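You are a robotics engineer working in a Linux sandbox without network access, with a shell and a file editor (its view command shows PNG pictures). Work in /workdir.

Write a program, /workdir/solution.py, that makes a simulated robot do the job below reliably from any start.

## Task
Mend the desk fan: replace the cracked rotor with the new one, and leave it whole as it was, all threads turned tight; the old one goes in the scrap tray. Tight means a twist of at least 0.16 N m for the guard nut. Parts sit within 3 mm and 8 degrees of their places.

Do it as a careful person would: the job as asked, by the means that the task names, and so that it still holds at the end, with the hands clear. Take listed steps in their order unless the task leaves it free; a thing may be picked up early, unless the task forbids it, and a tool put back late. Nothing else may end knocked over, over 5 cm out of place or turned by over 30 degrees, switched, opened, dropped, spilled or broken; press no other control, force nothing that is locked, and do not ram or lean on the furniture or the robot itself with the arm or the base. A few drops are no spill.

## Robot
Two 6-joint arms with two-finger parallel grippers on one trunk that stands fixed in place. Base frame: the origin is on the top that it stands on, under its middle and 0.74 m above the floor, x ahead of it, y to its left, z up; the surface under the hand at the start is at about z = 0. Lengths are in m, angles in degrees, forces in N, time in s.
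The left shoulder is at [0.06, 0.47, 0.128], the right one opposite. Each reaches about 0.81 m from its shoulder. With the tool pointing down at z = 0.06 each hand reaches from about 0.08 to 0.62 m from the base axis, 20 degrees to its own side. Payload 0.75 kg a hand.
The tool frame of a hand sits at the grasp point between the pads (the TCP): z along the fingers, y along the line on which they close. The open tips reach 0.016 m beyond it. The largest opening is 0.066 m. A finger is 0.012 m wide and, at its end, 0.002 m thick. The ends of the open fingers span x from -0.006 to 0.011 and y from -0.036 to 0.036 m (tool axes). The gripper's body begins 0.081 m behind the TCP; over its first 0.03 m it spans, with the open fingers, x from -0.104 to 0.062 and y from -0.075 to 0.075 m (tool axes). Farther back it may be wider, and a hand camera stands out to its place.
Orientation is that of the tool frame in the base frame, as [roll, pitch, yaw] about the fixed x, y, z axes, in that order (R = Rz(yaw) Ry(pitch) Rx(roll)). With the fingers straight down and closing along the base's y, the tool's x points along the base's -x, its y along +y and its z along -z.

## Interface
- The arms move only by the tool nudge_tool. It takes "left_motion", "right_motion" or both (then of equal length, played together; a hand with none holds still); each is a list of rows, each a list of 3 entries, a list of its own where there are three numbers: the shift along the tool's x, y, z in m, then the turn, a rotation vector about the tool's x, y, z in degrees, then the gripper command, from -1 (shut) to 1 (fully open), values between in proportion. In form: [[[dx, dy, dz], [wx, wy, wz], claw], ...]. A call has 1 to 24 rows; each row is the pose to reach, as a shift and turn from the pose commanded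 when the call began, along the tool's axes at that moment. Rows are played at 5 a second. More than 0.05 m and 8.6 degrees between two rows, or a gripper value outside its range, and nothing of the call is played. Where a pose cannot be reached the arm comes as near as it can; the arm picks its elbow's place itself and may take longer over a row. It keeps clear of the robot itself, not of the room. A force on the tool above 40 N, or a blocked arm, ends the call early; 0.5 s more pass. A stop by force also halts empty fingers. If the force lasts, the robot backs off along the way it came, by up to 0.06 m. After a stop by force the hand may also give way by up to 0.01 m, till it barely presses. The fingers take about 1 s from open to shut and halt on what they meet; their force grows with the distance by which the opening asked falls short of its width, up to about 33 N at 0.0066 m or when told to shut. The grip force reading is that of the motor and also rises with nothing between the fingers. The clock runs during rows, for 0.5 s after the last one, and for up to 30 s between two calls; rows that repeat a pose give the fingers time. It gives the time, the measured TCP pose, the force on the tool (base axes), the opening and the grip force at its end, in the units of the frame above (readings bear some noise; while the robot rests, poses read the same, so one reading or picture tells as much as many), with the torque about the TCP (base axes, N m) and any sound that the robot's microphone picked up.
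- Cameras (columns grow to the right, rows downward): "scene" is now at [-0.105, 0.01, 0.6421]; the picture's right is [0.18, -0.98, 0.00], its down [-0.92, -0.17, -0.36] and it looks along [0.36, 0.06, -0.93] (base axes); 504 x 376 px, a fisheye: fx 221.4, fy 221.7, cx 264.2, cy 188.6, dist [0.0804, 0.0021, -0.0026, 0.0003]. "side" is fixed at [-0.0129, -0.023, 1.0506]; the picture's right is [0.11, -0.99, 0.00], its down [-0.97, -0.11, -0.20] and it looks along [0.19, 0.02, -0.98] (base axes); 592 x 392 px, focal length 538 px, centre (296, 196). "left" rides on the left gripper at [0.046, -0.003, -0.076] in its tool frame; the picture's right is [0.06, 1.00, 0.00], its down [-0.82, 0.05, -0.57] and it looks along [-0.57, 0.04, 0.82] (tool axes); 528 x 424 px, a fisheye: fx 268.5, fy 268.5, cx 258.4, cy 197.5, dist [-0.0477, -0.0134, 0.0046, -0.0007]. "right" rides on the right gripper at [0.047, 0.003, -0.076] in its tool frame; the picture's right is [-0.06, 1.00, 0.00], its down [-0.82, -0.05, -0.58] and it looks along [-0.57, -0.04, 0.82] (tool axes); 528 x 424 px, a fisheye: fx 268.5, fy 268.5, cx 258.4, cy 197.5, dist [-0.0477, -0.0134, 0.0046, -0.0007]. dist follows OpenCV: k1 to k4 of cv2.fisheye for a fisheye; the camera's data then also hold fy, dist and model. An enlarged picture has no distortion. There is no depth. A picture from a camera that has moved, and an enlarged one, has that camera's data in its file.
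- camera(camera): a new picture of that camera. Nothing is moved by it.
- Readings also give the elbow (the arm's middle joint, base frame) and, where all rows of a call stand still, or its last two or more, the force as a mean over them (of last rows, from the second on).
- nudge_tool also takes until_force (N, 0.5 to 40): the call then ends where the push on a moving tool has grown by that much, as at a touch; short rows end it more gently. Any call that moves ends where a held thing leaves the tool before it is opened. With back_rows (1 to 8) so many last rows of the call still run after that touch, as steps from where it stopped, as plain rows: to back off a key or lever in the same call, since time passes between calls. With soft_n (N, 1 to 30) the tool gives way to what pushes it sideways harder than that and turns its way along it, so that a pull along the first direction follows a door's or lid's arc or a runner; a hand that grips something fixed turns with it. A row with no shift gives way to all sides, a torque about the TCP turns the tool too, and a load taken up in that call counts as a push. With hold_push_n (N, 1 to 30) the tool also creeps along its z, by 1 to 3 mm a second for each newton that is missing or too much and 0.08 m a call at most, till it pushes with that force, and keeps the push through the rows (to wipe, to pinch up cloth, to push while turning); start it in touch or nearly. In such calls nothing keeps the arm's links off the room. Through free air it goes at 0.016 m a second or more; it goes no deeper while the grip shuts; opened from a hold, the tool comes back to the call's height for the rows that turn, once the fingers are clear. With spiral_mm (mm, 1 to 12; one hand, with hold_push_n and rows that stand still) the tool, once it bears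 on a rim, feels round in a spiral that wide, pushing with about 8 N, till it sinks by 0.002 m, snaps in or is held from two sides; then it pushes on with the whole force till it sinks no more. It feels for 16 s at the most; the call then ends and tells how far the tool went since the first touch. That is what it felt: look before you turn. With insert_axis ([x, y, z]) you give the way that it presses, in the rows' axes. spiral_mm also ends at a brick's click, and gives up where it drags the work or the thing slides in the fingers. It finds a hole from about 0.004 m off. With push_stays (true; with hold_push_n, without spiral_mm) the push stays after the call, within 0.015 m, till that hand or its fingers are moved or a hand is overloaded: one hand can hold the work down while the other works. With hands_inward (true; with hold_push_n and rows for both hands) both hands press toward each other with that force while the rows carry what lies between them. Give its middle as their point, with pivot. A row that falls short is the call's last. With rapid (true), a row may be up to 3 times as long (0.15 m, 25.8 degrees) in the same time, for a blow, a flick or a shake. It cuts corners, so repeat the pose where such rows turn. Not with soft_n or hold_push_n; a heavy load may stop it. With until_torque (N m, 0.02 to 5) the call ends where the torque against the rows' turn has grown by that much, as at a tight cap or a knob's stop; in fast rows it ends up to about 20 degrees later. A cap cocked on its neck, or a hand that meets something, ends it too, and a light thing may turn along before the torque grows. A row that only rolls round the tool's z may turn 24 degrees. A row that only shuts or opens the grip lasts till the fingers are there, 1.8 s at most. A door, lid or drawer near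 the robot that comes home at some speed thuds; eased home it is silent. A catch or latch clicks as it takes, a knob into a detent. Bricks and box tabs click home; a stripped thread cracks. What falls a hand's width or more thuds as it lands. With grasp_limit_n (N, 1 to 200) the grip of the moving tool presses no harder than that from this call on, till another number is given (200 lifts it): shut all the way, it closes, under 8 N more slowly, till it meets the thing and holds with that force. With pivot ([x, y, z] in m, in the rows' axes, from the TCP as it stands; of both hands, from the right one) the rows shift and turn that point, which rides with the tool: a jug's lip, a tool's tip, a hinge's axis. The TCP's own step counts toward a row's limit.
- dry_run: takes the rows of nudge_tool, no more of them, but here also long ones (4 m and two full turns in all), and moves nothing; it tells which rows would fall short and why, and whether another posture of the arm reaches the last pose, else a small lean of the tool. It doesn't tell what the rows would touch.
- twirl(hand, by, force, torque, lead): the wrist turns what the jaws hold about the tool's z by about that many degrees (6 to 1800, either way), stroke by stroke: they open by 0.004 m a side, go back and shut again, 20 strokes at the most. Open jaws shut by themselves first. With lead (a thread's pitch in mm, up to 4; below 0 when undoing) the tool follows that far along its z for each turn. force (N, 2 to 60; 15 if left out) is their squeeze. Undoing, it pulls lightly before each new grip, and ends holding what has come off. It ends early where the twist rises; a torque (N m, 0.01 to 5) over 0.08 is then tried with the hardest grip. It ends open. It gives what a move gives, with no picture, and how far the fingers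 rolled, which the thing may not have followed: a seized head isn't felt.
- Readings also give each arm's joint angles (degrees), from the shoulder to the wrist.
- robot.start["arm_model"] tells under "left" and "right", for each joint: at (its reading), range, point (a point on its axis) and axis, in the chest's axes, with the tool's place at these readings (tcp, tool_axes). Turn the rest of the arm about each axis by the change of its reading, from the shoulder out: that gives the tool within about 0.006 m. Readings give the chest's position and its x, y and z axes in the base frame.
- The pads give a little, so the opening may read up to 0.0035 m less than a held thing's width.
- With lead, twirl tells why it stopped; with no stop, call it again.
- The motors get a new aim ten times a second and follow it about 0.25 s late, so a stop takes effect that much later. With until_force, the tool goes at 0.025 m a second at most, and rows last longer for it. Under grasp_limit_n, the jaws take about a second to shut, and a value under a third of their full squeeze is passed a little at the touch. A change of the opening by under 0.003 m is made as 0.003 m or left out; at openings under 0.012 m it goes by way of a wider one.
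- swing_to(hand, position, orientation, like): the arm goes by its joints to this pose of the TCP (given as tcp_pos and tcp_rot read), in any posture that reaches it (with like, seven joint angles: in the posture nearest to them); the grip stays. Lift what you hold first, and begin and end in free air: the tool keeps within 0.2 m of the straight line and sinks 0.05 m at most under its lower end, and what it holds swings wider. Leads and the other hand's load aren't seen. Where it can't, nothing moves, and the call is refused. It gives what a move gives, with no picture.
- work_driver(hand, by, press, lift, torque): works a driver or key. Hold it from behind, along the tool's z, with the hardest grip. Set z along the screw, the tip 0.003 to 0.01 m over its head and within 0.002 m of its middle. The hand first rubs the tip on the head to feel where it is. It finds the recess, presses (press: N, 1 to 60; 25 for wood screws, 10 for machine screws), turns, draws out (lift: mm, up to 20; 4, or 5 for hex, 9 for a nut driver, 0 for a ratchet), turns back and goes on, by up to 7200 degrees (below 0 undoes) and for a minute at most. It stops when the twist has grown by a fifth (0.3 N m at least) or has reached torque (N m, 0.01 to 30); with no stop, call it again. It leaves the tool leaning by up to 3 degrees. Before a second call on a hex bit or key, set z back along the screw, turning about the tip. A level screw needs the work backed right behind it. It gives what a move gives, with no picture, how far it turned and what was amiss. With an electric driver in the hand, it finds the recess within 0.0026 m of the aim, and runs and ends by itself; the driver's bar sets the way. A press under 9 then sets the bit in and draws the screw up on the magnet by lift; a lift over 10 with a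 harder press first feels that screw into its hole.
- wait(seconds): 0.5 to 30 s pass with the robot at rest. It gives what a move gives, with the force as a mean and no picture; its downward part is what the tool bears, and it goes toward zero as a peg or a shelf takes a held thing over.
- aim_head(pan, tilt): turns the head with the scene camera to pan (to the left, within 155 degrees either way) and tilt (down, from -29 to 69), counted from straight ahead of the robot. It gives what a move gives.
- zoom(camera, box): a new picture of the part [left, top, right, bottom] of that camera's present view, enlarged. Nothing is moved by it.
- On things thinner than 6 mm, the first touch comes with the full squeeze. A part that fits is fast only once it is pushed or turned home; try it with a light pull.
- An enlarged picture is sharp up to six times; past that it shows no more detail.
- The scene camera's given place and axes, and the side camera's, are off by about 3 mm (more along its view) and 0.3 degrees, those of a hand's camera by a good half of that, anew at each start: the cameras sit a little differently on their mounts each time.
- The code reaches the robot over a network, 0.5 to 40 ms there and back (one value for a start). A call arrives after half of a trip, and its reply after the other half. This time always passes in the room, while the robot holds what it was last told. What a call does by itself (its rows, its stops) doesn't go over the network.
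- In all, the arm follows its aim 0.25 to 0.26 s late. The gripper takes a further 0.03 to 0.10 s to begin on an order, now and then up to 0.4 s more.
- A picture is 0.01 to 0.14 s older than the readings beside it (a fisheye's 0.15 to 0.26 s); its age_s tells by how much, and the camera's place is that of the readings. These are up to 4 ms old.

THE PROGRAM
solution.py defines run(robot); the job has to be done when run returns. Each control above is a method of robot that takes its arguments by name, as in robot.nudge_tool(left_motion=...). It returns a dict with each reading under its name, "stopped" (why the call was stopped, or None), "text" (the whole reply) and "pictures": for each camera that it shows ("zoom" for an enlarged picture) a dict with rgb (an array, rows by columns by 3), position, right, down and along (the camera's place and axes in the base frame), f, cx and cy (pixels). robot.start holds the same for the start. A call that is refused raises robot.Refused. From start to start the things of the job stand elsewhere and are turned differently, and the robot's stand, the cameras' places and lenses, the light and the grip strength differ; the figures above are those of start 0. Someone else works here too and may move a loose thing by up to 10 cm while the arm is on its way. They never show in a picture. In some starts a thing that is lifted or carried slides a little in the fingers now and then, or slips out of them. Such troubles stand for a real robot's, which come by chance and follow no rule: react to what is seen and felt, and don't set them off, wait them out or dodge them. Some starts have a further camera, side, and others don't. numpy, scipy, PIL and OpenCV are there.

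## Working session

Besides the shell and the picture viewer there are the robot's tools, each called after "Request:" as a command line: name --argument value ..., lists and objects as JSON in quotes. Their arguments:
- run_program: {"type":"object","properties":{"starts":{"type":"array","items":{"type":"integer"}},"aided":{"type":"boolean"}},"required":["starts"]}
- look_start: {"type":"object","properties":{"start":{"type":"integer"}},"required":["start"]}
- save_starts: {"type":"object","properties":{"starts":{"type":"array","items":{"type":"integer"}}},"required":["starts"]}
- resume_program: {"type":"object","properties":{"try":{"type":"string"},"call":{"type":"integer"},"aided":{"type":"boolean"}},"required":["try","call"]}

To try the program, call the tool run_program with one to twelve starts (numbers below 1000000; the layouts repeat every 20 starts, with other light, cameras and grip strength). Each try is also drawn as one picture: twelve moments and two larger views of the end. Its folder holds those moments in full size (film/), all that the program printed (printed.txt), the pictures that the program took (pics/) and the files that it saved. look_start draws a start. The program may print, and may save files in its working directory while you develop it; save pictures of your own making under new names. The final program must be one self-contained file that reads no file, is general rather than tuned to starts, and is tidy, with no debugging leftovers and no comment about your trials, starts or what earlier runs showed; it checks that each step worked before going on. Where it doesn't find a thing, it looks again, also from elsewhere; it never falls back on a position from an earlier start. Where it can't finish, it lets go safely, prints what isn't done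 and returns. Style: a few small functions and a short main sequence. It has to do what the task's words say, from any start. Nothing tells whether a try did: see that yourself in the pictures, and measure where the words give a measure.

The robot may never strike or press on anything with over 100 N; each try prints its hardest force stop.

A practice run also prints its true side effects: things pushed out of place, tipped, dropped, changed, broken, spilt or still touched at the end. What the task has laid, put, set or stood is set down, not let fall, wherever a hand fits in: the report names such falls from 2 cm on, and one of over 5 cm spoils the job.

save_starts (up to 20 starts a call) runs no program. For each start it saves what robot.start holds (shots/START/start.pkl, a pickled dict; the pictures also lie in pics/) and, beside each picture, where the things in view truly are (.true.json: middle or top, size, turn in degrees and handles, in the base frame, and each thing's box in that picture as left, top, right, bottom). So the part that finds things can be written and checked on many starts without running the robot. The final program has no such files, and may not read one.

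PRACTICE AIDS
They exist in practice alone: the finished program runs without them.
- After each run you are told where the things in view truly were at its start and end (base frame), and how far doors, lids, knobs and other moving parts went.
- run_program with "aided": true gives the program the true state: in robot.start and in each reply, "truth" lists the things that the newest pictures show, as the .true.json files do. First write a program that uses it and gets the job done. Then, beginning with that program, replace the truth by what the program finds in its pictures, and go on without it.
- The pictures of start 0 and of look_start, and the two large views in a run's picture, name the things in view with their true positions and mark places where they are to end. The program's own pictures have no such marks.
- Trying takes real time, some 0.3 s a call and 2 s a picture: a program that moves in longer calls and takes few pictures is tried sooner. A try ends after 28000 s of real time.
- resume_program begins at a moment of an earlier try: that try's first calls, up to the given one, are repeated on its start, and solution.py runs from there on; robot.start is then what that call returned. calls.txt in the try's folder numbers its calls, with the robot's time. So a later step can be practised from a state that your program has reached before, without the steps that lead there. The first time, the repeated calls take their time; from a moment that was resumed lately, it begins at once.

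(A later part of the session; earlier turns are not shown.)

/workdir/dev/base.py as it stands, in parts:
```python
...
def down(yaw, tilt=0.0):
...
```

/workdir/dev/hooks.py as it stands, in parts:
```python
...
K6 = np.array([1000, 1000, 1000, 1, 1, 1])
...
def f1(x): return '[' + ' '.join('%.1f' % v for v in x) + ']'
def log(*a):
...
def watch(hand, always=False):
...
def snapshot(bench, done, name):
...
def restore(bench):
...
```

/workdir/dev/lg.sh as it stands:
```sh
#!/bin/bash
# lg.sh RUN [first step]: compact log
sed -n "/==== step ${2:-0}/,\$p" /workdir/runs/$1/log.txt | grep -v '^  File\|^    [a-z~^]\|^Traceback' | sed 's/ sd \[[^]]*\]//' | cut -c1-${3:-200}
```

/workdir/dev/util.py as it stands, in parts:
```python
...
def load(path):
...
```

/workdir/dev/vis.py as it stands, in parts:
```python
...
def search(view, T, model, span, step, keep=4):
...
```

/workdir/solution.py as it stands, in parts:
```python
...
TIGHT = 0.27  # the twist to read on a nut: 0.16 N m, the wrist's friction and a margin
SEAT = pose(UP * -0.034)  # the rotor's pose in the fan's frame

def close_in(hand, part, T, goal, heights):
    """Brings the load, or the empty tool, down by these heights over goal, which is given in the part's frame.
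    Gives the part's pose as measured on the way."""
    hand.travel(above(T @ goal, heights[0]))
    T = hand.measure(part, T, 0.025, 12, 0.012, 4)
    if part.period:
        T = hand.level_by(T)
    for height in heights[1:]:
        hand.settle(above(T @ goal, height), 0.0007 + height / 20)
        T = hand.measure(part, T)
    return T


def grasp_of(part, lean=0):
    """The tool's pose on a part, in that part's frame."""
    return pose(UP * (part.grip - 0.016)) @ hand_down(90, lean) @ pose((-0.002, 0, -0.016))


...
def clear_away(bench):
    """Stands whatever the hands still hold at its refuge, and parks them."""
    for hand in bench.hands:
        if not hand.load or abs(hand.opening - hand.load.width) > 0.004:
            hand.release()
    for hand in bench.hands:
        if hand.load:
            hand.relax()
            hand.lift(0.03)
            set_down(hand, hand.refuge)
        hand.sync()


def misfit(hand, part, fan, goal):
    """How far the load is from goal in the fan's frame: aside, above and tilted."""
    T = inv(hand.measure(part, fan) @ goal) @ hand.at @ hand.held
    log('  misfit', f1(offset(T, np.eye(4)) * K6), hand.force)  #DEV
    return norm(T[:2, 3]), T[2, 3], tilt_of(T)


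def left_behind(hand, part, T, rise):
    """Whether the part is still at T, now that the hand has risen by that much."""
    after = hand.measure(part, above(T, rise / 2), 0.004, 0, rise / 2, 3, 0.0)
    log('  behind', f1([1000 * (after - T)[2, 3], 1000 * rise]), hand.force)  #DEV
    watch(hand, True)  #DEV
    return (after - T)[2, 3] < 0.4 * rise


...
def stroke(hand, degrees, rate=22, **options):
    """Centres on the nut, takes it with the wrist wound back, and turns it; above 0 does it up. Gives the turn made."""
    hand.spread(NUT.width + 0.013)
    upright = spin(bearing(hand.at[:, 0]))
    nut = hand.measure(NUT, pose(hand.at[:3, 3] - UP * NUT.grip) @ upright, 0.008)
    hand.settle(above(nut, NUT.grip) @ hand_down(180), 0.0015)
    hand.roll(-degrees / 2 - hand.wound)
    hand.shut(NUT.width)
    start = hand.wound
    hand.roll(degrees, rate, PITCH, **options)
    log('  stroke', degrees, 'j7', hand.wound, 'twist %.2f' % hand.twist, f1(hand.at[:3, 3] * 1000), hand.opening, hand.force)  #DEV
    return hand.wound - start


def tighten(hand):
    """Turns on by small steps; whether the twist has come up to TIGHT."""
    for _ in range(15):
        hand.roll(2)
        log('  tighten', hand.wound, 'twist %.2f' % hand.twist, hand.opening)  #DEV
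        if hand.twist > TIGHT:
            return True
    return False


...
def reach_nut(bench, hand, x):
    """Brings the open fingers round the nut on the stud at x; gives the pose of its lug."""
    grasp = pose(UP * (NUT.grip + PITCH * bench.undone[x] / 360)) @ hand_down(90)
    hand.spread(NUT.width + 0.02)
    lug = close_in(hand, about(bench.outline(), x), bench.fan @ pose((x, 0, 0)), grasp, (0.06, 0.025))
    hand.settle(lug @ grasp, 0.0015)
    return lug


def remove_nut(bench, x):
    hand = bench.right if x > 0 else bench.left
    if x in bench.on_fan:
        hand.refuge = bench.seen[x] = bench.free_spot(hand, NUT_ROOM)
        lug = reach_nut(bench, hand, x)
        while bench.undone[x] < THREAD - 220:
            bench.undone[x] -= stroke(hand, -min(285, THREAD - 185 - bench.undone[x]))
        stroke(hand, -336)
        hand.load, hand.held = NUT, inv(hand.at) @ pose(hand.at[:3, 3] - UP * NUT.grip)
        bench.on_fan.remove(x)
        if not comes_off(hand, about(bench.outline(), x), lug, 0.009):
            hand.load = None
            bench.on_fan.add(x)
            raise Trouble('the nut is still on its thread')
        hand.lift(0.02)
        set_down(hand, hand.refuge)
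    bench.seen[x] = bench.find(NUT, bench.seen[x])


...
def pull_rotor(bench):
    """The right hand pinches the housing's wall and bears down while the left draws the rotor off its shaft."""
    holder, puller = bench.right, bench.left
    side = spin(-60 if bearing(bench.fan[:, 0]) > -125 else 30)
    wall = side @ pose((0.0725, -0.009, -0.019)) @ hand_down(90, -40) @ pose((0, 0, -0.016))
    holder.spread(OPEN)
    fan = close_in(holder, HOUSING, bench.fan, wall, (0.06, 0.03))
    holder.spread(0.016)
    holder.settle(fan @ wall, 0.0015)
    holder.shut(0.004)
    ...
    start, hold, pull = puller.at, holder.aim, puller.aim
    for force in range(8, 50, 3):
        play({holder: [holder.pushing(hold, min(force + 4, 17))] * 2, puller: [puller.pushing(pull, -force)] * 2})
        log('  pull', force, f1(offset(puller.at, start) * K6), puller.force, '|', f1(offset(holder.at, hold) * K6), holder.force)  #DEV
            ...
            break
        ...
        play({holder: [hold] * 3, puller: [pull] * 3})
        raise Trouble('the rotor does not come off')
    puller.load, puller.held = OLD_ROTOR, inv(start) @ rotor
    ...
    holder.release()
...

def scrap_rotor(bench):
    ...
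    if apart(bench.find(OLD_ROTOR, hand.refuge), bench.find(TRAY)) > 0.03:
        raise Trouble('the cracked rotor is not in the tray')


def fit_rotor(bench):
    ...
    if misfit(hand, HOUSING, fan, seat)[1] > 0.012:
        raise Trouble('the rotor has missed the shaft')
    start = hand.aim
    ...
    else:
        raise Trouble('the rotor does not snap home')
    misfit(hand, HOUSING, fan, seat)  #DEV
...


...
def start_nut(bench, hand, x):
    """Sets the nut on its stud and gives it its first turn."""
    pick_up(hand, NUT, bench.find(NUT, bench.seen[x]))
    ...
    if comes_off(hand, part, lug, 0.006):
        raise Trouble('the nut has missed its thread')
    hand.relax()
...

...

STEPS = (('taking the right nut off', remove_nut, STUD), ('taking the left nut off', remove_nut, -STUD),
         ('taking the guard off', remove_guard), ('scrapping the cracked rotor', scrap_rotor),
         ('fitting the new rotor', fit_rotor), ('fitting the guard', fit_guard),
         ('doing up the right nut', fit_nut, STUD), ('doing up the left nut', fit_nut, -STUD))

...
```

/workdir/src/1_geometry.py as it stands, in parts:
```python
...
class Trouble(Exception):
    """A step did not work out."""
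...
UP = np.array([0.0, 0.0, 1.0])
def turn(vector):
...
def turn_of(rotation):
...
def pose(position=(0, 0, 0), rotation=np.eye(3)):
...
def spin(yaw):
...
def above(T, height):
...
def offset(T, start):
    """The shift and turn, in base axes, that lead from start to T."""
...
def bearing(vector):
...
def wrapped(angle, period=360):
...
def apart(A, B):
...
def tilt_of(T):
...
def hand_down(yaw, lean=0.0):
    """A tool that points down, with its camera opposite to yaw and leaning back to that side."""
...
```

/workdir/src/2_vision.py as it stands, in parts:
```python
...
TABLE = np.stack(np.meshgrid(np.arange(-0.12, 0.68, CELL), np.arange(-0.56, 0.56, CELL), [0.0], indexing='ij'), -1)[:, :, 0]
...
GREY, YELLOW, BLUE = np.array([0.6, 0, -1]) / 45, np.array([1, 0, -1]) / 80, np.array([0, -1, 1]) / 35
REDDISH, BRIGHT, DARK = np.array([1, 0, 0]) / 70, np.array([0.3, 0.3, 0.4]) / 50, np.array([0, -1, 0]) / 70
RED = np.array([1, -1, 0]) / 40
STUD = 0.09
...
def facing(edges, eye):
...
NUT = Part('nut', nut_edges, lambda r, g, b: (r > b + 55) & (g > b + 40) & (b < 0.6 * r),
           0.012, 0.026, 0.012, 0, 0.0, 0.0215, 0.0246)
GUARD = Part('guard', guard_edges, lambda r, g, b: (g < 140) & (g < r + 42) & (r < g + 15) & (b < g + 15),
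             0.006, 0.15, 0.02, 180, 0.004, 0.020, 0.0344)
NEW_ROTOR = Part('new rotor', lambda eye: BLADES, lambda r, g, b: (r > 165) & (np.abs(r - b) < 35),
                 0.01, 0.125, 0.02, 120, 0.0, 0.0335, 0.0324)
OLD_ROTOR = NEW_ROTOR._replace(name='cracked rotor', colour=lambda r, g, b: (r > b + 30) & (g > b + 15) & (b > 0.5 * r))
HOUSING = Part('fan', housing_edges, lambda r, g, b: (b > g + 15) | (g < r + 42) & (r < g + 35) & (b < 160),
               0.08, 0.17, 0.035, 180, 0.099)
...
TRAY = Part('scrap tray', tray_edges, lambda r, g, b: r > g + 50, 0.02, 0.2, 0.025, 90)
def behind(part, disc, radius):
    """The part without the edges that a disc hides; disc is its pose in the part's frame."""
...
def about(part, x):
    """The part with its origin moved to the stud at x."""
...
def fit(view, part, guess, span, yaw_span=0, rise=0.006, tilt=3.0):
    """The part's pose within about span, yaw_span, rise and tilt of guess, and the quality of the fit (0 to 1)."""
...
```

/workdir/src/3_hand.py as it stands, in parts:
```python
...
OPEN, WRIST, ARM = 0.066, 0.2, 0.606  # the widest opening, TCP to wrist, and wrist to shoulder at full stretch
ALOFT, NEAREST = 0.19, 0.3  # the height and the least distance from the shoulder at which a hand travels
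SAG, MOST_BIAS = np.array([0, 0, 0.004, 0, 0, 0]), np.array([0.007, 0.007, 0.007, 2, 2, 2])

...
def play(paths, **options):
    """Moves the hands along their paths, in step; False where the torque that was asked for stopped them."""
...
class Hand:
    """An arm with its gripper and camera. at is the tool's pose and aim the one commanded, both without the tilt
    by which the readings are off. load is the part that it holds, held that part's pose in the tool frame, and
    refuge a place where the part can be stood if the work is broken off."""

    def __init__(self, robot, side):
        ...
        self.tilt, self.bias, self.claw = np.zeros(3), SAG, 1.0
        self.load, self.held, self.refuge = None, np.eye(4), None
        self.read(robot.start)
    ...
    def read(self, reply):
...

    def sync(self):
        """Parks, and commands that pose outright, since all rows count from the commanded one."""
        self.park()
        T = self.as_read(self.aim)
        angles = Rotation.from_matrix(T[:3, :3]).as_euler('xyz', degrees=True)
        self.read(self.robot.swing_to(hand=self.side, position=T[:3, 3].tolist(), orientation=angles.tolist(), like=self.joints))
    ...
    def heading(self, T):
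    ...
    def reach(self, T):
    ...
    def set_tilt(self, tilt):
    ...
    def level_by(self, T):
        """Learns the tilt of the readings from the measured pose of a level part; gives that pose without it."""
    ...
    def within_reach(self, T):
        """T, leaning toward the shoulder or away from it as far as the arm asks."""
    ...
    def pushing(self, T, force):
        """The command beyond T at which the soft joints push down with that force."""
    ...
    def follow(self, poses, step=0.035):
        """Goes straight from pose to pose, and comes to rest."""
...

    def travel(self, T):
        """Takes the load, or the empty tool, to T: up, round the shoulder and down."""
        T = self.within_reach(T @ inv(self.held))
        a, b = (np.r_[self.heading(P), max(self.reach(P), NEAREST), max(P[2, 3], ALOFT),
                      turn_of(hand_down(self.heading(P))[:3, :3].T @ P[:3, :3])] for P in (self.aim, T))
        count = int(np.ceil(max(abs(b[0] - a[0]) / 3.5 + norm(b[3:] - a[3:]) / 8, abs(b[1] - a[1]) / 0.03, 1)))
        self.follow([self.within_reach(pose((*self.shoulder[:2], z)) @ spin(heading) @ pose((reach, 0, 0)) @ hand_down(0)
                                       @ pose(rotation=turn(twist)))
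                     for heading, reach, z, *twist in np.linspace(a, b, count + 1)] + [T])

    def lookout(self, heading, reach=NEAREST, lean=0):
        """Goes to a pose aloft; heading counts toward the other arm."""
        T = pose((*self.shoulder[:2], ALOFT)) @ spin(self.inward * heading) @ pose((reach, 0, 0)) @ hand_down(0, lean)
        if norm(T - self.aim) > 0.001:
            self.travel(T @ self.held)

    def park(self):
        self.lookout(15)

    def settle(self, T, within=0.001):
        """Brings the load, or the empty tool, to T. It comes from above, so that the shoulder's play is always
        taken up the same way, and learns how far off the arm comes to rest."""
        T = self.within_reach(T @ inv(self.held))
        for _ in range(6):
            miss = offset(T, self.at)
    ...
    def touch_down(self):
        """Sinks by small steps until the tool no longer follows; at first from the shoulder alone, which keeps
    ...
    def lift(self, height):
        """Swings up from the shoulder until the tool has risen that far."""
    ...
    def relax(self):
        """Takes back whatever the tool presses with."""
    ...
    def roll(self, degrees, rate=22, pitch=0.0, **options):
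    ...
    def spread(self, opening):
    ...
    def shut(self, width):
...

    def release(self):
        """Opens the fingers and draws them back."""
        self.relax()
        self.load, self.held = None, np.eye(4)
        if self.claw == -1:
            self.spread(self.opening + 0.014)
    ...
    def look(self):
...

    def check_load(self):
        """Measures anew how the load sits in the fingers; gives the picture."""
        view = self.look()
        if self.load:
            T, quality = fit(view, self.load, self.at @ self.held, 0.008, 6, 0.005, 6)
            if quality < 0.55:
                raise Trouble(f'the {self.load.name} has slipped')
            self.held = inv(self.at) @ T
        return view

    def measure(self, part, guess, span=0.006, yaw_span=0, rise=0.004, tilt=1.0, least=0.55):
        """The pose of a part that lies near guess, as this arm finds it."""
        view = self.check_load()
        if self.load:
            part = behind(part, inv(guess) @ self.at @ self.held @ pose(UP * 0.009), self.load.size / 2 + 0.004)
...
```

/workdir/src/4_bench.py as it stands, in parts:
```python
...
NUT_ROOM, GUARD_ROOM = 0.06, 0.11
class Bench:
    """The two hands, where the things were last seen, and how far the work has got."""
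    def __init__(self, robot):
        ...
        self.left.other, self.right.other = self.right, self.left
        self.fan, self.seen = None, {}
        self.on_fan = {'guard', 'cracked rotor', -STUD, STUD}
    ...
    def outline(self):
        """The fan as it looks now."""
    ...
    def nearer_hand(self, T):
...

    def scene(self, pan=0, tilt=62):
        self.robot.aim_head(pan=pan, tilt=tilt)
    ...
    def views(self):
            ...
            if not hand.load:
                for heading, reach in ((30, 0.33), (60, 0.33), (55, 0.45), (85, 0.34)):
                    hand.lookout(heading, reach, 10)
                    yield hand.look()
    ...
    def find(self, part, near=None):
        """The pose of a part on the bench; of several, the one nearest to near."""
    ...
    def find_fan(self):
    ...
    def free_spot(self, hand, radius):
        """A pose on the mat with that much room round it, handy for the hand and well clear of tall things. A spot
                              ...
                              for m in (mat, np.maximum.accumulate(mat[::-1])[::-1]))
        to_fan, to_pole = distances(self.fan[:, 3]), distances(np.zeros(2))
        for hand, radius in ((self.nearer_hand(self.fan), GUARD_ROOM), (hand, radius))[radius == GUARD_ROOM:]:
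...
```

```bash
cd /workdir; python3 - <<'E'
p='src/2_vision.py'; s=open(p).read()
s=s.replace("REDDISH, BRIGHT, DARK = np.array([1, 0, 0]) / 70,","PALE, BRIGHT, DARK = np.array([1, 1, 0]) / 100,").replace("REDDISH","PALE")
open(p,'w').write(s)

p='src/3_hand.py'; s=open(p).read()
s=s.replace("""ALOFT, NEAREST = 0.19, 0.3  # the height and the least distance from the shoulder at which a hand travels
""","""LOW, HIGH = 0.19, 0.33  # the heights at which a hand travels: over the fan, and over what stands behind it
NEAREST = 0.3  # the least distance from the shoulder at which it does so
""")
s=s.replace("""load is the part that it holds, held that part's pose in the tool frame, and
    refuge a place where the part can be stood if the work is broken off.\"\"\"""","""load is the part that it carries, held that part's pose in the tool frame, and
    put where it last stood each part. Nothing tall stands nearer than free_ahead.\"\"\"""")
s=s.replace("self.load, self.held, self.refuge = None, np.eye(4), None","self.load, self.held, self.put, self.free_ahead = None, np.eye(4), {}, 0.0")
old=s[s.index("    def travel(self, T):"):s.index("    def settle(")]
new='''    def travel(self, T):
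        """Takes the load, or the empty tool, to T: up, round the shoulder and down."""
        T = self.within_reach(T @ inv(self.held))
        a, b = (np.r_[self.heading(P), max(self.reach(P), NEAREST), turn_of(hand_down(self.heading(P))[:3, :3].T @ P[:3, :3])]
                for P in (self.aim, T))
        count = int(np.ceil(max(abs(b[0] - a[0]) / 3.5 + norm(b[2:] - a[2:]) / 8, abs(b[1] - a[1]) / 0.03, 1)))
        way = [self.aloft(heading, reach, 0) @ pose(rotation=turn(twist)) for heading, reach, *twist in np.linspace(a, b, count + 1)]
        ahead = max(P[0, 3] for P in way) + 0.05 + (self.load.size / 2 if self.load else 0)
        height = max(self.aim[2, 3], T[2, 3], LOW if ahead < self.free_ahead else HIGH)
        self.follow([self.within_reach(above(P, height)) for P in way] + [T])

    def aloft(self, heading, reach, height, lean=0):
        return pose((*self.shoulder[:2], height)) @ spin(heading) @ pose((reach, 0, 0)) @ hand_down(0, lean)

    def lookout(self, heading, reach, lean=0):
        """Goes to a high pose; heading counts toward the other arm."""
        T = self.within_reach(self.aloft(self.inward * heading, reach, HIGH, lean))
        if norm(T - self.aim) > 0.001:
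            self.travel(T @ self.held)

    def park(self):
        self.lookout(12, NEAREST)

'''
s=s.replace(old,new)
old=s[s.index("    def check_load(self):"):s.index("    def measure(")]
new='''    def check_load(self):
        """Measures anew how the load sits in the fingers, where it may slide and tip; gives the picture."""
        view = self.look()
        if not self.load:
            return view
        for tip in (0, 12, -12, 24, -24):
            guess = self.at @ pose(UP * 0.01, turn([0, tip, 0])) @ pose(-UP * 0.01) @ self.held
            T, quality = fit(view, self.load, guess, 0.008, 6, 0.005, 6)
            if quality > 0.6:
                self.held = inv(self.at) @ T
                return view
        raise Trouble(f'the {self.load.name} has slipped')

'''
s=s.replace(old,new)
s=s.replace("""        self.relax()
        self.load, self.held = None, np.eye(4)
        if self.claw""","""        self.relax()
        self.unload()
        if self.claw""")
s=s.replace("""    def release(self):""","""    def carry(self, part, T):
        self.load, self.held = part, inv(self.at) @ T

    def unload(self):
        self.load, self.held = None, np.eye(4)

    def release(self):""")
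open(p,'w').write(s)

p='src/4_bench.py'; s=open(p).read()
s=s.replace("self.fan, self.seen = None, {}","self.fan = None")
s=s.replace("""                for heading, reach in ((30, 0.33), (60, 0.33), (55, 0.45), (85, 0.34)):
                    hand.lookout(heading, reach, 10)""","""                for heading, reach in ((30, 0.33), (60, 0.4), (85, 0.34)):
                    hand.lookout(heading, reach, 10)""")
s=s.replace("""        to_fan, to_pole = distances""","""        self.left.free_ahead = self.right.free_ahead = TABLE[(to_back == 0) & (np.abs(TABLE[..., 1]) < 0.33), 0].min(initial=0.6)
        log('  free ahead %.3f' % hand.free_ahead)  #DEV
        to_fan, to_pole = distances""")
open(p,'w').write(s)
E
cat > src/5_steps.py <<'E'
# ---------------------------------------------------------------- Handling

PITCH, THREAD = 0.001, 2180  # of the studs: m a turn, and degrees from free to tight
TIGHT = 0.27  # the twist to read on a nut: 0.16 N m, the wrist's friction and a margin
SEAT = pose(UP * -0.034)  # the rotor's pose in the fan's frame


def close_in(hand, part, T, goal, heights):
    """Brings the load, or the empty tool, down by these heights over goal, which is given in the part's frame.
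    Gives the part's pose as measured on the way."""
    hand.travel(above(T @ goal, heights[0]))
    T = hand.measure(part, T, 0.025, 12, 0.012, 4)
    if part.period:
        T = hand.level_by(T)
    for height in heights[1:]:
        hand.settle(above(T @ goal, height), 0.0007 + height / 20)
        T = hand.measure(part, T)
    return T


def grasp_of(part, lean=0):
    """The tool's pose on a part, in that part's frame."""
    return pose(UP * (part.grip - 0.016)) @ hand_down(90, lean) @ pose((-0.002, 0, -0.016))


def take(hand, part, T, grasp):
    hand.spread(part.width + 0.022)
    T = close_in(hand, part, T, grasp, (0.06, 0.02))
    hand.settle(T @ grasp)
    hand.shut(part.width)
    hand.carry(part, T)
    hand.lift(0.02)
    hand.check_load()


def pick_up(hand, part, T, lean=0):
    askew = hand.heading(T) - bearing(T[:, 1])
    rest = wrapped(askew, part.period or 1)
    take(hand, part, T @ spin(askew - rest), spin(0 if part is GUARD else rest) @ grasp_of(part, lean))


def set_down(hand, spot, holder=None):
    """Stands the load on spot. A part that is to hold it there is measured on the way."""
    T = hand.put[hand.load.name] = hand.facing(above(spot, hand.load.rest))
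    hand.travel(above(T, 0.046))
    if holder:
        T[:2, 3] = hand.measure(holder, spot, 0.02, 6, 0.012, 4)[:2, 3]
        hand.settle(above(T, 0.046), 0.004)
    hand.check_load()
    hand.settle(above(T, 0.024), 0.004)
    hand.touch_down()
    log('  down', f1(offset(hand.at @ hand.held, T) * K6), hand.force)  #DEV
    hand.release()
    watch(hand, True)  #DEV


def fetch(bench, hand, part, seat, lean=0):
    """Picks up a part for its seat in the open fan, and gives the fan's pose. The part will hide the fan, so the
    empty hand measures that first."""
    T = bench.find(part, hand.put.get(part.name))
    hand.spread(OPEN)
    fan = close_in(hand, HOUSING, bench.fan, seat @ grasp_of(part, lean), (0.06, 0.03))
    tilt = hand.tilt
    pick_up(hand, part, T, lean)
    hand.set_tilt(tilt)
    return fan


def clear_away(bench):
    """Lets go of the fan, stands what the hands carry on the mat, and parks them."""
    for hand in bench.hands:
        if hand.load and abs(hand.opening - hand.load.width) < 0.004:
            hand.relax()
            hand.lift(0.03)
        else:
            hand.release()
    for hand in bench.hands:
        hand.sync()
    for hand in bench.hands:
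        if hand.load:
            set_down(hand, bench.free_spot(hand, NUT_ROOM if hand.load is NUT else GUARD_ROOM))
            hand.park()


def misfit(hand, part, fan, goal):
    """How far the load is from goal in the fan's frame: aside, above and tilted."""
    T = inv(hand.measure(part, fan, least=0.4) @ goal) @ hand.at @ hand.held
    log('  misfit', f1(offset(T, np.eye(4)) * K6), hand.force)  #DEV
    return norm(T[:2, 3]), T[2, 3], tilt_of(T)


def left_behind(hand, part, T, rise):
    """Whether the part is still at T, now that the hand has risen by that much."""
    after = hand.measure(part, above(T, rise / 2), 0.004, 0, rise / 2, 3, 0.0)
    log('  behind', f1([1000 * (after - T)[2, 3], 1000 * rise]), hand.force)  #DEV
    watch(hand, True)  #DEV
    return (after - T)[2, 3] < 0.45 * rise


# ---------------------------------------------------------------- The nuts
# A lug's frame is the fan's, moved to the stud.

def comes_off(bench, hand, x, lug, pull):
    """Pulls the nut in the fingers up that far, and carries it if it leaves its stud; else the hand goes back."""
    part = behind(about(bench.outline(), x), pose(UP * 0.016), 0.02)
    lug, start, aim = hand.measure(part, pose((*hand.at[:2, 3], lug[2, 3]), lug[:3, :3]), 0.004, 18, least=0.0), hand.at, hand.aim
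    hand.lift(pull)
    if left_behind(hand, part, lug, (hand.at - start)[2, 3]):
        hand.carry(NUT, hand.at @ inv(pose(UP * NUT.grip) @ hand_down(0)))
        bench.on_fan.remove(x)
    else:
        hand.follow([aim], 0.005)
        hand.relax()
    return x not in bench.on_fan


def reach_nut(bench, hand, x):
    """Brings the open fingers round the nut on the stud at x; gives the pose of its lug."""
    grasp = pose(UP * (NUT.grip + PITCH * bench.undone[x] / 360)) @ hand_down(90)
    hand.spread(NUT.width + 0.02)
    lug = close_in(hand, about(bench.outline(), x), bench.fan @ pose((x, 0, 0)), grasp, (0.06, 0.025))
    hand.settle(lug @ grasp, 0.0015)
    return lug


def stroke(hand, degrees, rate=22, **options):
    """Centres on the nut, takes it with the wrist wound back, and turns it; above 0 does it up. Gives the turn made."""
    hand.spread(NUT.width + 0.013)
    grasp = pose(UP * NUT.grip) @ hand_down(180)
    nut = hand.measure(NUT, pose(hand.at[:3, 3] - UP * NUT.grip) @ spin(bearing(hand.at[:, 0])), 0.008)
    hand.settle(nut @ grasp, 0.0015)
    hand.roll(-degrees / 2 - hand.wound)
    hand.shut(NUT.width)
    start = hand.wound
    hand.roll(degrees, rate, PITCH, **options)
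    log('  stroke', degrees, 'j7', hand.wound, 'twist %.2f' % hand.twist, f1(hand.at[:3, 3] * 1000), hand.opening, hand.force)  #DEV
    return hand.wound - start


def tighten(hand):
    """Turns on by small steps; whether the twist has come up to TIGHT."""
    for _ in range(15):
        hand.roll(2)
        log('  tighten', hand.wound, 'twist %.2f' % hand.twist, hand.opening)  #DEV
        if hand.twist > TIGHT:
            return True
    return False


def remove_nut(bench, x):
    hand = bench.right if x > 0 else bench.left
    if x in bench.on_fan:
        spot = bench.free_spot(hand, NUT_ROOM)
        lug = reach_nut(bench, hand, x)
        while bench.undone[x] < THREAD - 220:
            bench.undone[x] -= stroke(hand, -min(285, THREAD - 185 - bench.undone[x]))
        stroke(hand, -336)
        if not comes_off(bench, hand, x, lug, 0.009):
            raise Trouble('the nut is still on its thread')
        hand.lift(0.02)
        set_down(hand, spot)
    bench.find(NUT, hand.put.get('nut'))


def start_nut(bench, hand, x):
    """Sets the nut on its stud and gives it its first turn."""
    pick_up(hand, NUT, bench.find(NUT, hand.put.get('nut')))
    part, lug, tip = about(bench.outline(), x), bench.fan @ pose((x, 0, 0)), pose(UP * 0.006)
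    across = hand.heading(lug) - bearing(lug[:, 1])
    lug = close_in(hand, part, lug, inv(lug) @ hand.facing(lug @ tip, [across]), (0.06, 0.03, 0.015))
    tip = inv(lug) @ hand.facing(lug @ tip, [-166])
    hand.roll(-166 - hand.wound)
    for _ in range(4):
        hand.settle(above(lug @ tip, 0.008), 0.001)
        lug = hand.measure(part, lug, rise=0.0005, tilt=0.3, least=0.4)
        hand.settle(above(lug @ tip, 0.005), 0.0005)
        hand.touch_down()
        watch(hand, True)  #DEV
        if misfit(hand, part, lug, tip)[0] < 0.0013:
            break
    hand.follow([hand.pushing(hand.aim, 2)], 0.003)
    hand.unload()
    bench.on_fan.add(x)
    bench.undone[x] = THREAD - 332
    hand.roll(166 - hand.wound, 10, PITCH)
    if comes_off(bench, hand, x, lug, 0.006):
        raise Trouble('the nut has missed its thread')


def fit_nut(bench, x):
    hand = bench.right if x > 0 else bench.left
    (reach_nut if x in bench.on_fan else start_nut)(bench, hand, x)
    while bench.undone[x] > -600:
        turned = stroke(hand, 280, 12, until_torque=0.14)
        bench.undone[x] -= turned
        if turned < 270 and tighten(hand):
            break
    else:
        raise Trouble('the nut does not get tight')
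    log('  undone', bench.undone[x])  #DEV
    hand.release()
    watch(hand, True)  #DEV
    if bench.undone[x] > 400:
        bench.find_fan()
        remove_nut(bench, x)
        raise Trouble('the nut jammed short of its seat')


# ---------------------------------------------------------------- The guard

def remove_guard(bench):
    hand = bench.nearer_hand(bench.fan)
    if 'guard' in bench.on_fan:
        spot = bench.free_spot(hand, GUARD_ROOM)
        try:
            take(hand, GUARD, bench.fan, grasp_of(GUARD))
        finally:
            if hand.load:
                bench.on_fan.remove('guard')
        set_down(hand, spot)
    bench.find(GUARD, hand.put.get('guard'))


def fit_guard(bench):
    if 'guard' in bench.on_fan:
        remove_guard(bench)
        bench.find_fan()
    hand = bench.nearer_hand(bench.fan)
    fan = fetch(bench, hand, GUARD, np.eye(4))
    hand.travel(above(fan, 0.05))
    for height in (0.03, 0.015, 0.015):
        view = hand.check_load()
        fit(view, HOUSING, fan, 0.006, 0, 0.002, 1)  #DEV
        hand.settle(above(fan, height), 0.0005 + height / 100)
    hand.touch_down()
    hand.check_load()
    log('  rel', f1(offset(hand.at @ hand.held, fan) * K6), hand.force)  #DEV
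    hand.release()
    bench.on_fan.add('guard')
    guard = inv(fan) @ hand.measure(GUARD, fan, 0.01, 6, 0.01, 4)
    log('  rel', f1(offset(guard, np.eye(4)) * K6))  #DEV
    watch(hand, True)  #DEV
    if guard[2, 3] > 0.004 or tilt_of(guard) > 2:
        raise Trouble('the guard is not down over its studs')


# ---------------------------------------------------------------- The rotors

def pull_rotor(bench):
    """The right hand pinches the housing's wall and bears down while the left draws the rotor off its shaft."""
    holder, puller = bench.right, bench.left
    side = spin(-60 if bearing(bench.fan[:, 0]) > -125 else 30)
    wall = side @ pose((0.0725, -0.009, -0.019)) @ hand_down(90, -40) @ pose((0, 0, -0.016))
    holder.spread(OPEN)
    fan = close_in(holder, HOUSING, bench.fan, wall, (0.06, 0.03))
    holder.spread(0.016)
    holder.settle(fan @ wall, 0.0015)
    holder.shut(0.004)
    watch(holder, True)  #DEV
    hub = SEAT @ side @ spin(-32) @ grasp_of(OLD_ROTOR, 25)
    puller.spread(OLD_ROTOR.width + 0.02)
    fan = close_in(puller, HOUSING, bench.fan, hub, (0.07, 0.03))
    rotor = puller.measure(OLD_ROTOR, fan @ SEAT, 0.002, 60, 0.001, 0.5)
    puller.settle(fan @ hub)
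    puller.shut(OLD_ROTOR.width)
    start, hold, pull = puller.at, holder.aim, puller.aim
    for force in range(8, 50, 3):
        play({holder: [holder.pushing(hold, min(force + 4, 17))] * 2, puller: [puller.pushing(pull, -force)] * 2})
        log('  pull', force, f1(offset(puller.at, start) * K6), puller.force, '|', f1(offset(holder.at, hold) * K6), holder.force)  #DEV
        if 'pop' in puller.heard or (puller.at - start)[2, 3] > 0.015:
            break
    if 'pop' not in puller.heard and not left_behind(puller, HOUSING, fan, 0.015):
        play({holder: [hold] * 3, puller: [pull] * 3})
        raise Trouble('the rotor does not come off')
    puller.carry(OLD_ROTOR, puller.at @ inv(start) @ rotor)
    bench.on_fan.remove('cracked rotor')
    puller.follow([above(pull, 0.03)], 0.01)
    log('  popped', f1(offset(puller.at, start) * K6), puller.force)  #DEV
    holder.release()
    holder.follow([holder.aim @ pose(-UP * 0.04)])
    puller.lift(start[2, 3] + 0.055 - puller.at[2, 3])
    puller.check_load()


def scrap_rotor(bench):
    hand, tray = bench.left, bench.find(TRAY)
    if 'cracked rotor' in bench.on_fan:
        pull_rotor(bench)
    elif apart(bench.find(OLD_ROTOR), tray) > 0.03:
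        pick_up(hand, OLD_ROTOR, bench.find(OLD_ROTOR))
    if hand.load:
        set_down(hand, tray, TRAY)
    if apart(bench.find(OLD_ROTOR, tray), bench.find(TRAY)) > 0.03:
        raise Trouble('the cracked rotor is not in the tray')


def fit_rotor(bench):
    hand = bench.right
    seat = SEAT @ spin(hand.heading(bench.fan) - bearing(bench.fan[:, 1]))
    fan = fetch(bench, hand, NEW_ROTOR, seat, np.clip(150 * (hand.reach(bench.fan) - 0.5), 0, 20))
    seat = inv(fan) @ hand.facing(fan @ SEAT)
    hand.travel(above(fan @ seat, 0.06))
    hand.check_load()
    for height in (0.04, 0.026):
        hand.settle(above(fan @ seat, height), height / 25)
        fan = hand.measure(HOUSING, fan, rise=0.002, tilt=0.5)
    hand.settle(above(fan @ seat, 0.023), 0.0006)
    hand.touch_down()
    if misfit(hand, HOUSING, fan, seat)[1] > 0.012:
        raise Trouble('the rotor has missed the shaft')
    start = hand.aim
    for force in range(3, 30, 3):
        hand.follow([hand.pushing(start, force)], 0.004)
        log('  press', force, f1(offset(hand.at @ hand.held, fan @ seat) * K6), hand.force)  #DEV
        if 'snap' in hand.heard:
            break
    else:
        raise Trouble('the rotor does not snap home')
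    misfit(hand, HOUSING, fan, seat)  #DEV
    hand.release()
    watch(hand, True)  #DEV


# ---------------------------------------------------------------- The job

STEPS = (('taking the right nut off', remove_nut, STUD), ('taking the left nut off', remove_nut, -STUD),
         ('taking the guard off', remove_guard), ('scrapping the cracked rotor', scrap_rotor),
         ('fitting the new rotor', fit_rotor), ('fitting the guard', fit_guard),
         ('doing up the right nut', fit_nut, STUD), ('doing up the left nut', fit_nut, -STUD))


def works(bench, name, action, *details):
    try:
        action(bench, *details)
        return True
    except (Trouble, bench.robot.Refused) as trouble:
        print(f'Trouble in {name}: {trouble}')
        log('TROUBLE', name, trouble)  #DEV
        return False


def attempt(bench, name, step, *details):
    """Tries a step up to five times, each time with free hands and a new look at the fan."""
    for _ in range(5):
        if works(bench, name, Bench.find_fan) and works(bench, name, step, *details):
            return True
        any(works(bench, 'clearing away', clear_away) for _ in range(3))
    return False


def run(robot):
    bench = Bench(robot)
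    first = restore(bench)  #DEV
    if not first: works(bench, 'parking', Bench.sync)  #DEV
    for done, step in enumerate(STEPS):
        if done < first: continue  #DEV
        snapshot(bench, done, step[0])  #DEV
        if not attempt(bench, *step):
            print('Not done:', ', '.join(name for name, *_ in STEPS[done:]))
            return
    works(bench, 'parking', Bench.park)
    print('The fan is mended.')
E
python3 - <<'E'
p='/workdir/src/4_bench.py'; s=open(p).read()
s=s.replace("""    def scene(self, pan=0""","""    def sync(self):
        for hand in self.hands:
            hand.sync()

    def scene(self, pan=0""")
open(p,'w').write(s)
p='/workdir/src/5_steps.py'; s=open(p).read()
s=s.replace("""    for hand in bench.hands:
        hand.sync()
    for hand in bench.hands:
        if hand.load:""","""    bench.sync()
    for hand in bench.hands:
        if hand.load:""")
s=s.replace("""    if not first: works(bench, 'parking', Bench.sync)  #DEV
""","""    if first: Bench.sync, keep = (lambda b: setattr(Bench, 'sync', keep)), Bench.sync  #DEV
    works(bench, 'parking', Bench.sync)
""")
open(p,'w').write(s)
E
python3 dev/mk.py
```

```text
(no output)
```

Request:
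run_program --starts '[0,1,2,19]' --aided true

```text
start 0: the program ran to its end; ended at 890 s after 575 calls; force stops 0; side effects: none; picture: runs/040_start0/film.png
truly, at the start (base frame, m): desk fan middle [0.182, -0.021, 0.053], turned -96.0 degrees; fan guard middle [0.182, -0.021, 0.104], turned -96.0 degrees; new rotor middle [0.123, -0.294, 0.014], turned -73.0 degrees; guard nut middle [0.192, 0.068, 0.106], turned -96.0 degrees; guard nut middle [0.172, -0.111, 0.106], turned -96.0 degrees; cracked rotor middle [0.181, -0.023, 0.078], turned -96.0 degrees; scrap tray top [0.172, 0.269, 0.004], turned -82.0 degrees; leaflet middle [0.475, 0.102, 0.133], turned -76.0 degrees; scrap tray middle [0.172, 0.269, 0.015], turned -82.0 degrees
truly, at the end (base frame, m): desk fan middle [0.172, -0.014, 0.053], turned -105.0 degrees; fan guard middle [0.172, -0.014, 0.104], turned -105.0 degrees; new rotor middle [0.171, -0.016, 0.078], turned -81.0 degrees; guard nut middle [0.196, 0.072, 0.106], turned 25.0 degrees; guard nut middle [0.148, -0.101, 0.107], turned 51.0 degrees; cracked rotor middle [0.165, 0.283, 0.018], turned -103.0 degrees; scrap tray top [0.172, 0.269, 0.004], turned -82.0 degrees; scrap tray middle [0.172, 0.269, 0.015], turned -82.0 degrees; leaflet middle [0.475, 0.102, 0.133], turned -76.0 degrees
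The fan is mended.

start 1: the program ran to its end; ended at 1083 s after 690 calls; force stops 0; side effects: none; picture: runs/040_start1/film.png
truly, at the start (base frame, m): desk fan middle [0.292, 0.001, 0.053], turned -127.0 degrees; fan guard middle [0.292, 0.001, 0.104], turned -127.0 degrees; new rotor middle [0.252, -0.238, 0.014], turned -105.0 degrees; guard nut middle [0.346, 0.073, 0.106], turned -127.0 degrees; guard nut middle [0.237, -0.07, 0.106], turned -127.0 degrees; cracked rotor middle [0.289, 0.001, 0.078], turned -127.0 degrees; scrap tray top [0.26, 0.326, 0.004], turned -105.0 degrees; scrap tray middle [0.26, 0.326, 0.015], turned -105.0 degrees; leaflet middle [0.596, 0.017, 0.133], turned -92.0 degrees
truly, at the end (base frame, m): desk fan middle [0.302, 0.023, 0.053], turned -117.0 degrees; fan guard middle [0.301, 0.023, 0.104], turned -117.0 degrees; new rotor middle [0.3, 0.022, 0.078], turned -97.0 degrees; guard nut middle [0.343, 0.104, 0.107], turned 18.0 degrees; guard nut middle [0.262, -0.057, 0.107], turned 24.0 degrees; cracked rotor middle [0.258, 0.333, 0.018], turned -124.0 degrees; scrap tray top [0.26, 0.326, 0.004], turned -105.0 degrees; scrap tray middle [0.26, 0.326, 0.015], turned -105.0 degrees
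Trouble in fitting the new rotor: the rotor has missed the shaft
The fan is mended.

start 2: the program ran to its end; ended at 1079 s after 703 calls; force stops 0; side effects: none; picture: runs/040_start2/film.png
truly, at the start (base frame, m): desk fan middle [0.278, -0.084, 0.053], turned -112.0 degrees; fan guard middle [0.278, -0.084, 0.104], turned -112.0 degrees; new rotor middle [0.443, -0.346, 0.014], turned -153.0 degrees; guard nut middle [0.312, -0.001, 0.106], turned -112.0 degrees; guard nut middle [0.244, -0.168, 0.106], turned -112.0 degrees; cracked rotor middle [0.276, -0.085, 0.078], turned -112.0 degrees; scrap tray top [0.21, 0.25, 0.004], turned -99.0 degrees; leaflet middle [0.529, -0.003, 0.133], turned -91.0 degrees; scrap tray middle [0.21, 0.25, 0.015], turned -99.0 degrees
truly, at the end (base frame, m): desk fan middle [0.281, -0.084, 0.053], turned -118.0 degrees; fan guard middle [0.28, -0.085, 0.104], turned -118.0 degrees; new rotor middle [0.279, -0.085, 0.078], turned -113.0 degrees; guard nut middle [0.323, -0.005, 0.107], turned 4.0 degrees; guard nut middle [0.238, -0.163, 0.107], turned 32.0 degrees; cracked rotor middle [0.209, 0.25, 0.018], turned -136.0 degrees; scrap tray top [0.21, 0.25, 0.004], turned -98.0 degrees; scrap tray middle [0.21, 0.25, 0.015], turned -98.0 degrees
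Trouble in fitting the new rotor: the rotor has missed the shaft
The fan is mended.

start 19: the program ran to its end; ended at 964 s after 619 calls; force stops 0; side effects: none; picture: runs/040_start19/film.png
truly, at the start (base frame, m): desk fan middle [0.203, -0.065, 0.053], turned -51.0 degrees; fan guard middle [0.203, -0.065, 0.104], turned -51.0 degrees; new rotor middle [0.396, -0.297, 0.014], turned 161.0 degrees; guard nut middle [0.147, 0.005, 0.106], turned -51.0 degrees; guard nut middle [0.259, -0.135, 0.106], turned -51.0 degrees; cracked rotor middle [0.203, -0.068, 0.078], turned -51.0 degrees; scrap tray top [0.279, 0.252, 0.004], turned -107.0 degrees; leaflet middle [0.6, -0.002, 0.133], turned -90.0 degrees; scrap tray middle [0.279, 0.252, 0.015], turned -107.0 degrees
truly, at the end (base frame, m): desk fan middle [0.195, -0.089, 0.053], turned -41.0 degrees; fan guard middle [0.195, -0.089, 0.104], turned -41.0 degrees; new rotor middle [0.193, -0.089, 0.078], turned -149.0 degrees; guard nut middle [0.127, -0.03, 0.106], turned 112.0 degrees; guard nut middle [0.263, -0.148, 0.107], turned 109.0 degrees; cracked rotor middle [0.277, 0.252, 0.018], turned -88.0 degrees; scrap tray top [0.279, 0.252, 0.004], turned -107.0 degrees; scrap tray middle [0.279, 0.252, 0.015], turned -107.0 degrees
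The fan is mended.
```

```bash
cd /workdir; mkdir -p bak; cp -r src bak/src040; cat > dev/sum.py <<'E'
"""sum.py RUNPREFIX: key numbers of each try"""
import sys, glob, re
for d in sorted(glob.glob(f'/workdir/runs/{sys.argv[1]}*'), key=lambda d: (d.split('_')[0], int(d.split('start')[1]))):
    L = open(d + '/log.txt').read().split('\n'); out = []; low = []; tw = []
    for i, l in enumerate(L):
        if 'heard: pop' in l: out.append('pop@' + L[i + 1].split()[3])
        if 'heard: snap' in l: out.append('snap@' + L[i + 1].split()[3])
        elif 'heard' in l and 'pop' not in l: out.append('HEARD ' + l.split()[0] + l.split('heard')[1][:40])
        if 'tighten' in l: tw.append(l.split('twist ')[1].split()[0].replace('0.', '.'))
        if '  undone' in l: out.append('undone %.0f [%s]' % (float(l.split()[-1]), ' '.join(tw))); tw = []
        if 'TROUBLE' in l: out.append('\n    ' + l.strip()[:150] + '\n   ')
        if 'passed its limit' in l: out.append('FORCE@' + l.split()[0])
        m = re.search(r'fit (.*) (\w) q ([\d.]+) n (\d+)', l)
        if m and float(m[3]) < .65: low.append(f'{l.split()[0]}:{m[1][-5:]}{m[2]}{m[3][1:]}')
    print(d.split('/')[-1], ' '.join(out)); 
    if len(sys.argv) > 2: print('    low', ' '.join(low))
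E
python3 dev/sum.py 040 low; for r in 1 2; do dev/lg.sh 040_start$r 4 170 | sed -n '/tilt right/,/TROUBLE/p' | awk '/TROUBLE/{print;exit}1' | tail -13; done
```

```text
040_start0 pop@29 snap@9 undone 13 [.26 .32] undone -12 [.27 .35]
    low 258:rotorl.29 258:rotorl.38 258:rotorl.26 260: trayl.58 367:fanr.60 370:fanr.62 372:fanr.44 409:fanr.63 411:fanr.59
040_start1 pop@20 
    335  513 TROUBLE fitting the new rotor the rotor has missed the shaft
    snap@12 undone -4 [.14 .34] undone 1 [.25 .37]
    low 459:fanl.50 497:fanr.63
040_start2 pop@17 
    338  515 TROUBLE fitting the new rotor the rotor has missed the shaft
    snap@9 undone 2 [.18 .36] undone 22 [.16 .18 .19 .21 .14 .15 .20 .18 .22 .19 .19 .20 .17 .22 .20 .31]
    low 457:fanr.58
040_start19 pop@20 snap@9 undone 7 [.23 .32] undone 2 [.25 .24 .26 .40]
    low 64:fanr.63 379:fanr.58 422:fanr.61 432:fanr.64 455:fanr.63
 314  474   fit new rotor r q 0.99 n 88 d [0.1 0.0 -0.0 -0.0 0.0 -0.0] at [300.9 8.9 118.3] y18 t0.7 TRUE [301.0 6.0 132.0] y-95.0 t1
 319  485   settle 5 [0.5 -1.2 0.3 0.0 -0.1 -0.2] bias [0.3 1.1 6.7 0.7 -0.5 -0.1]
 320  485   fit new rotor r q 1.00 n 88 d [-0.1 -0.0 -0.1 0.1 -0.3 0.1] at [300.8 9.2 102.4] y18 t0.2 TRUE [301.0 7.0 117.0] y-95.0 t0
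 320  485   fit fan r q 0.96 n 50 d [0.0 -0.1 0.5 -0.0 0.0 0.0] at [301.2 8.2 97.5] y-113 t0.2 TRUE [303.0 7.0 53.0] y-116.0 t0
 326  498   settle 5 [0.1 1.2 1.7 0.1 -0.2 0.2] bias [-0.3 1.4 6.1 0.8 -0.5 0.0]
 327  498   fit new rotor r q 0.99 n 88 d [-0.0 -0.1 0.1 -0.0 0.0 0.1] at [301.1 6.7 87.7] y18 t0.3 TRUE [301.0 4.0 102.0] y-95.0 t0
 327  498   fit fan r q 0.98 n 128 d [-0.2 -0.2 -0.2 0.0 0.0 0.0] at [301.0 8.0 97.3] y-113 t0.2 TRUE [303.0 7.0 53.0] y-116.0 t0
 333  512   settle 5 [0.7 0.4 2.9 0.3 -0.2 -0.0] bias [1.4 1.3 6.2 0.6 -0.3 -0.2]
 334  513     sink [0.9] [300.4 7.9 115.1] [1.  1.5 5.6]
 335  513   fit new rotor r q 0.99 n 88 d [0.0 -0.0 0.0 0.0 0.0 0.0] at [300.7 7.7 82.4] y18 t0.4 TRUE [301.0 5.0 96.0] y-95.0 t0
 335  513   fit fan r q 0.98 n 124 d [0.3 0.3 -0.3 0.0 0.1 -0.0] at [301.3 8.3 97.0] y-113 t0.3 TRUE [303.0 7.0 53.0] y-116.0 t0
 335  513   misfit [-0.7 -0.4 19.3 -0.3 0.3 0.0] [1.  1.5 5.6]
 335  513 TROUBLE fitting the new rotor the rotor has missed the shaft
 326  497   fit new rotor r q 0.94 n 87 d [-0.1 -0.0 -0.0 -0.1 -0.1 0.0] at [277.4 -81.2 107.2] y-1 t0.2 TRUE [280.0 -85.0 117.0] y-107.0 t0
 326  497   fit fan r q 0.96 n 48 d [0.4 0.1 0.4 -0.1 0.0 0.2] at [277.0 -82.4 101.9] y-110 t0.1 TRUE [282.0 -85.0 53.0] y-106.0 t0
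 328  501   settle 2 [-0.8 -0.1 -1.3 -0.1 -0.0 0.0] bias [-0.8 0.7 3.5 0.3 -0.3 0.1]
 329  501   fit new rotor r q 0.95 n 87 d [0.0 -0.0 0.0 -0.0 0.1 0.0] at [277.5 -81.9 95.2] y-0 t0.1 TRUE [281.0 -86.0 105.0] y-107.0 t0
 329  501   fit fan r q 0.97 n 113 d [-0.1 -0.0 -0.6 0.1 -0.1 -0.1] at [276.9 -82.5 101.3] y-110 t0.2 TRUE [282.0 -85.0 53.0] y-106.0 t0
 334  512   settle 5 [-0.2 -0.1 -0.4 -0.1 0.1 0.0] bias [1.4 1.7 3.6 0.4 -0.3 0.3]
 335  513     sink [5.7] [277.8 -81.4 117.2] [ -6.5 -10.8  -2.4]
 336  514     sink [4.1] [277.1 -82.0 113.1] [ -8.1 -13.7  -4.5]
 337  515     sink [0.7] [277.7 -80.9 112.4] [-0.6 -1.1  4.3]
 338  515   fit new rotor r q 0.98 n 86 d [-0.0 -0.0 0.1 0.0 -0.0 -0.1] at [276.5 -82.6 80.2] y-1 t1.3 TRUE [280.0 -87.0 90.0] y-107.0 t1
 338  515   fit fan r q 0.98 n 119 d [0.0 0.3 0.2 -0.1 0.0 -0.1] at [276.9 -82.1 101.5] y-110 t0.2 TRUE [282.0 -85.0 53.0] y-106.0 t0
 338  515   misfit [-0.5 -0.5 12.8 -1.1 0.8 -0.0] [-0.6 -1.1  4.3]
 338  515 TROUBLE fitting the new rotor the rotor has missed the shaft
```

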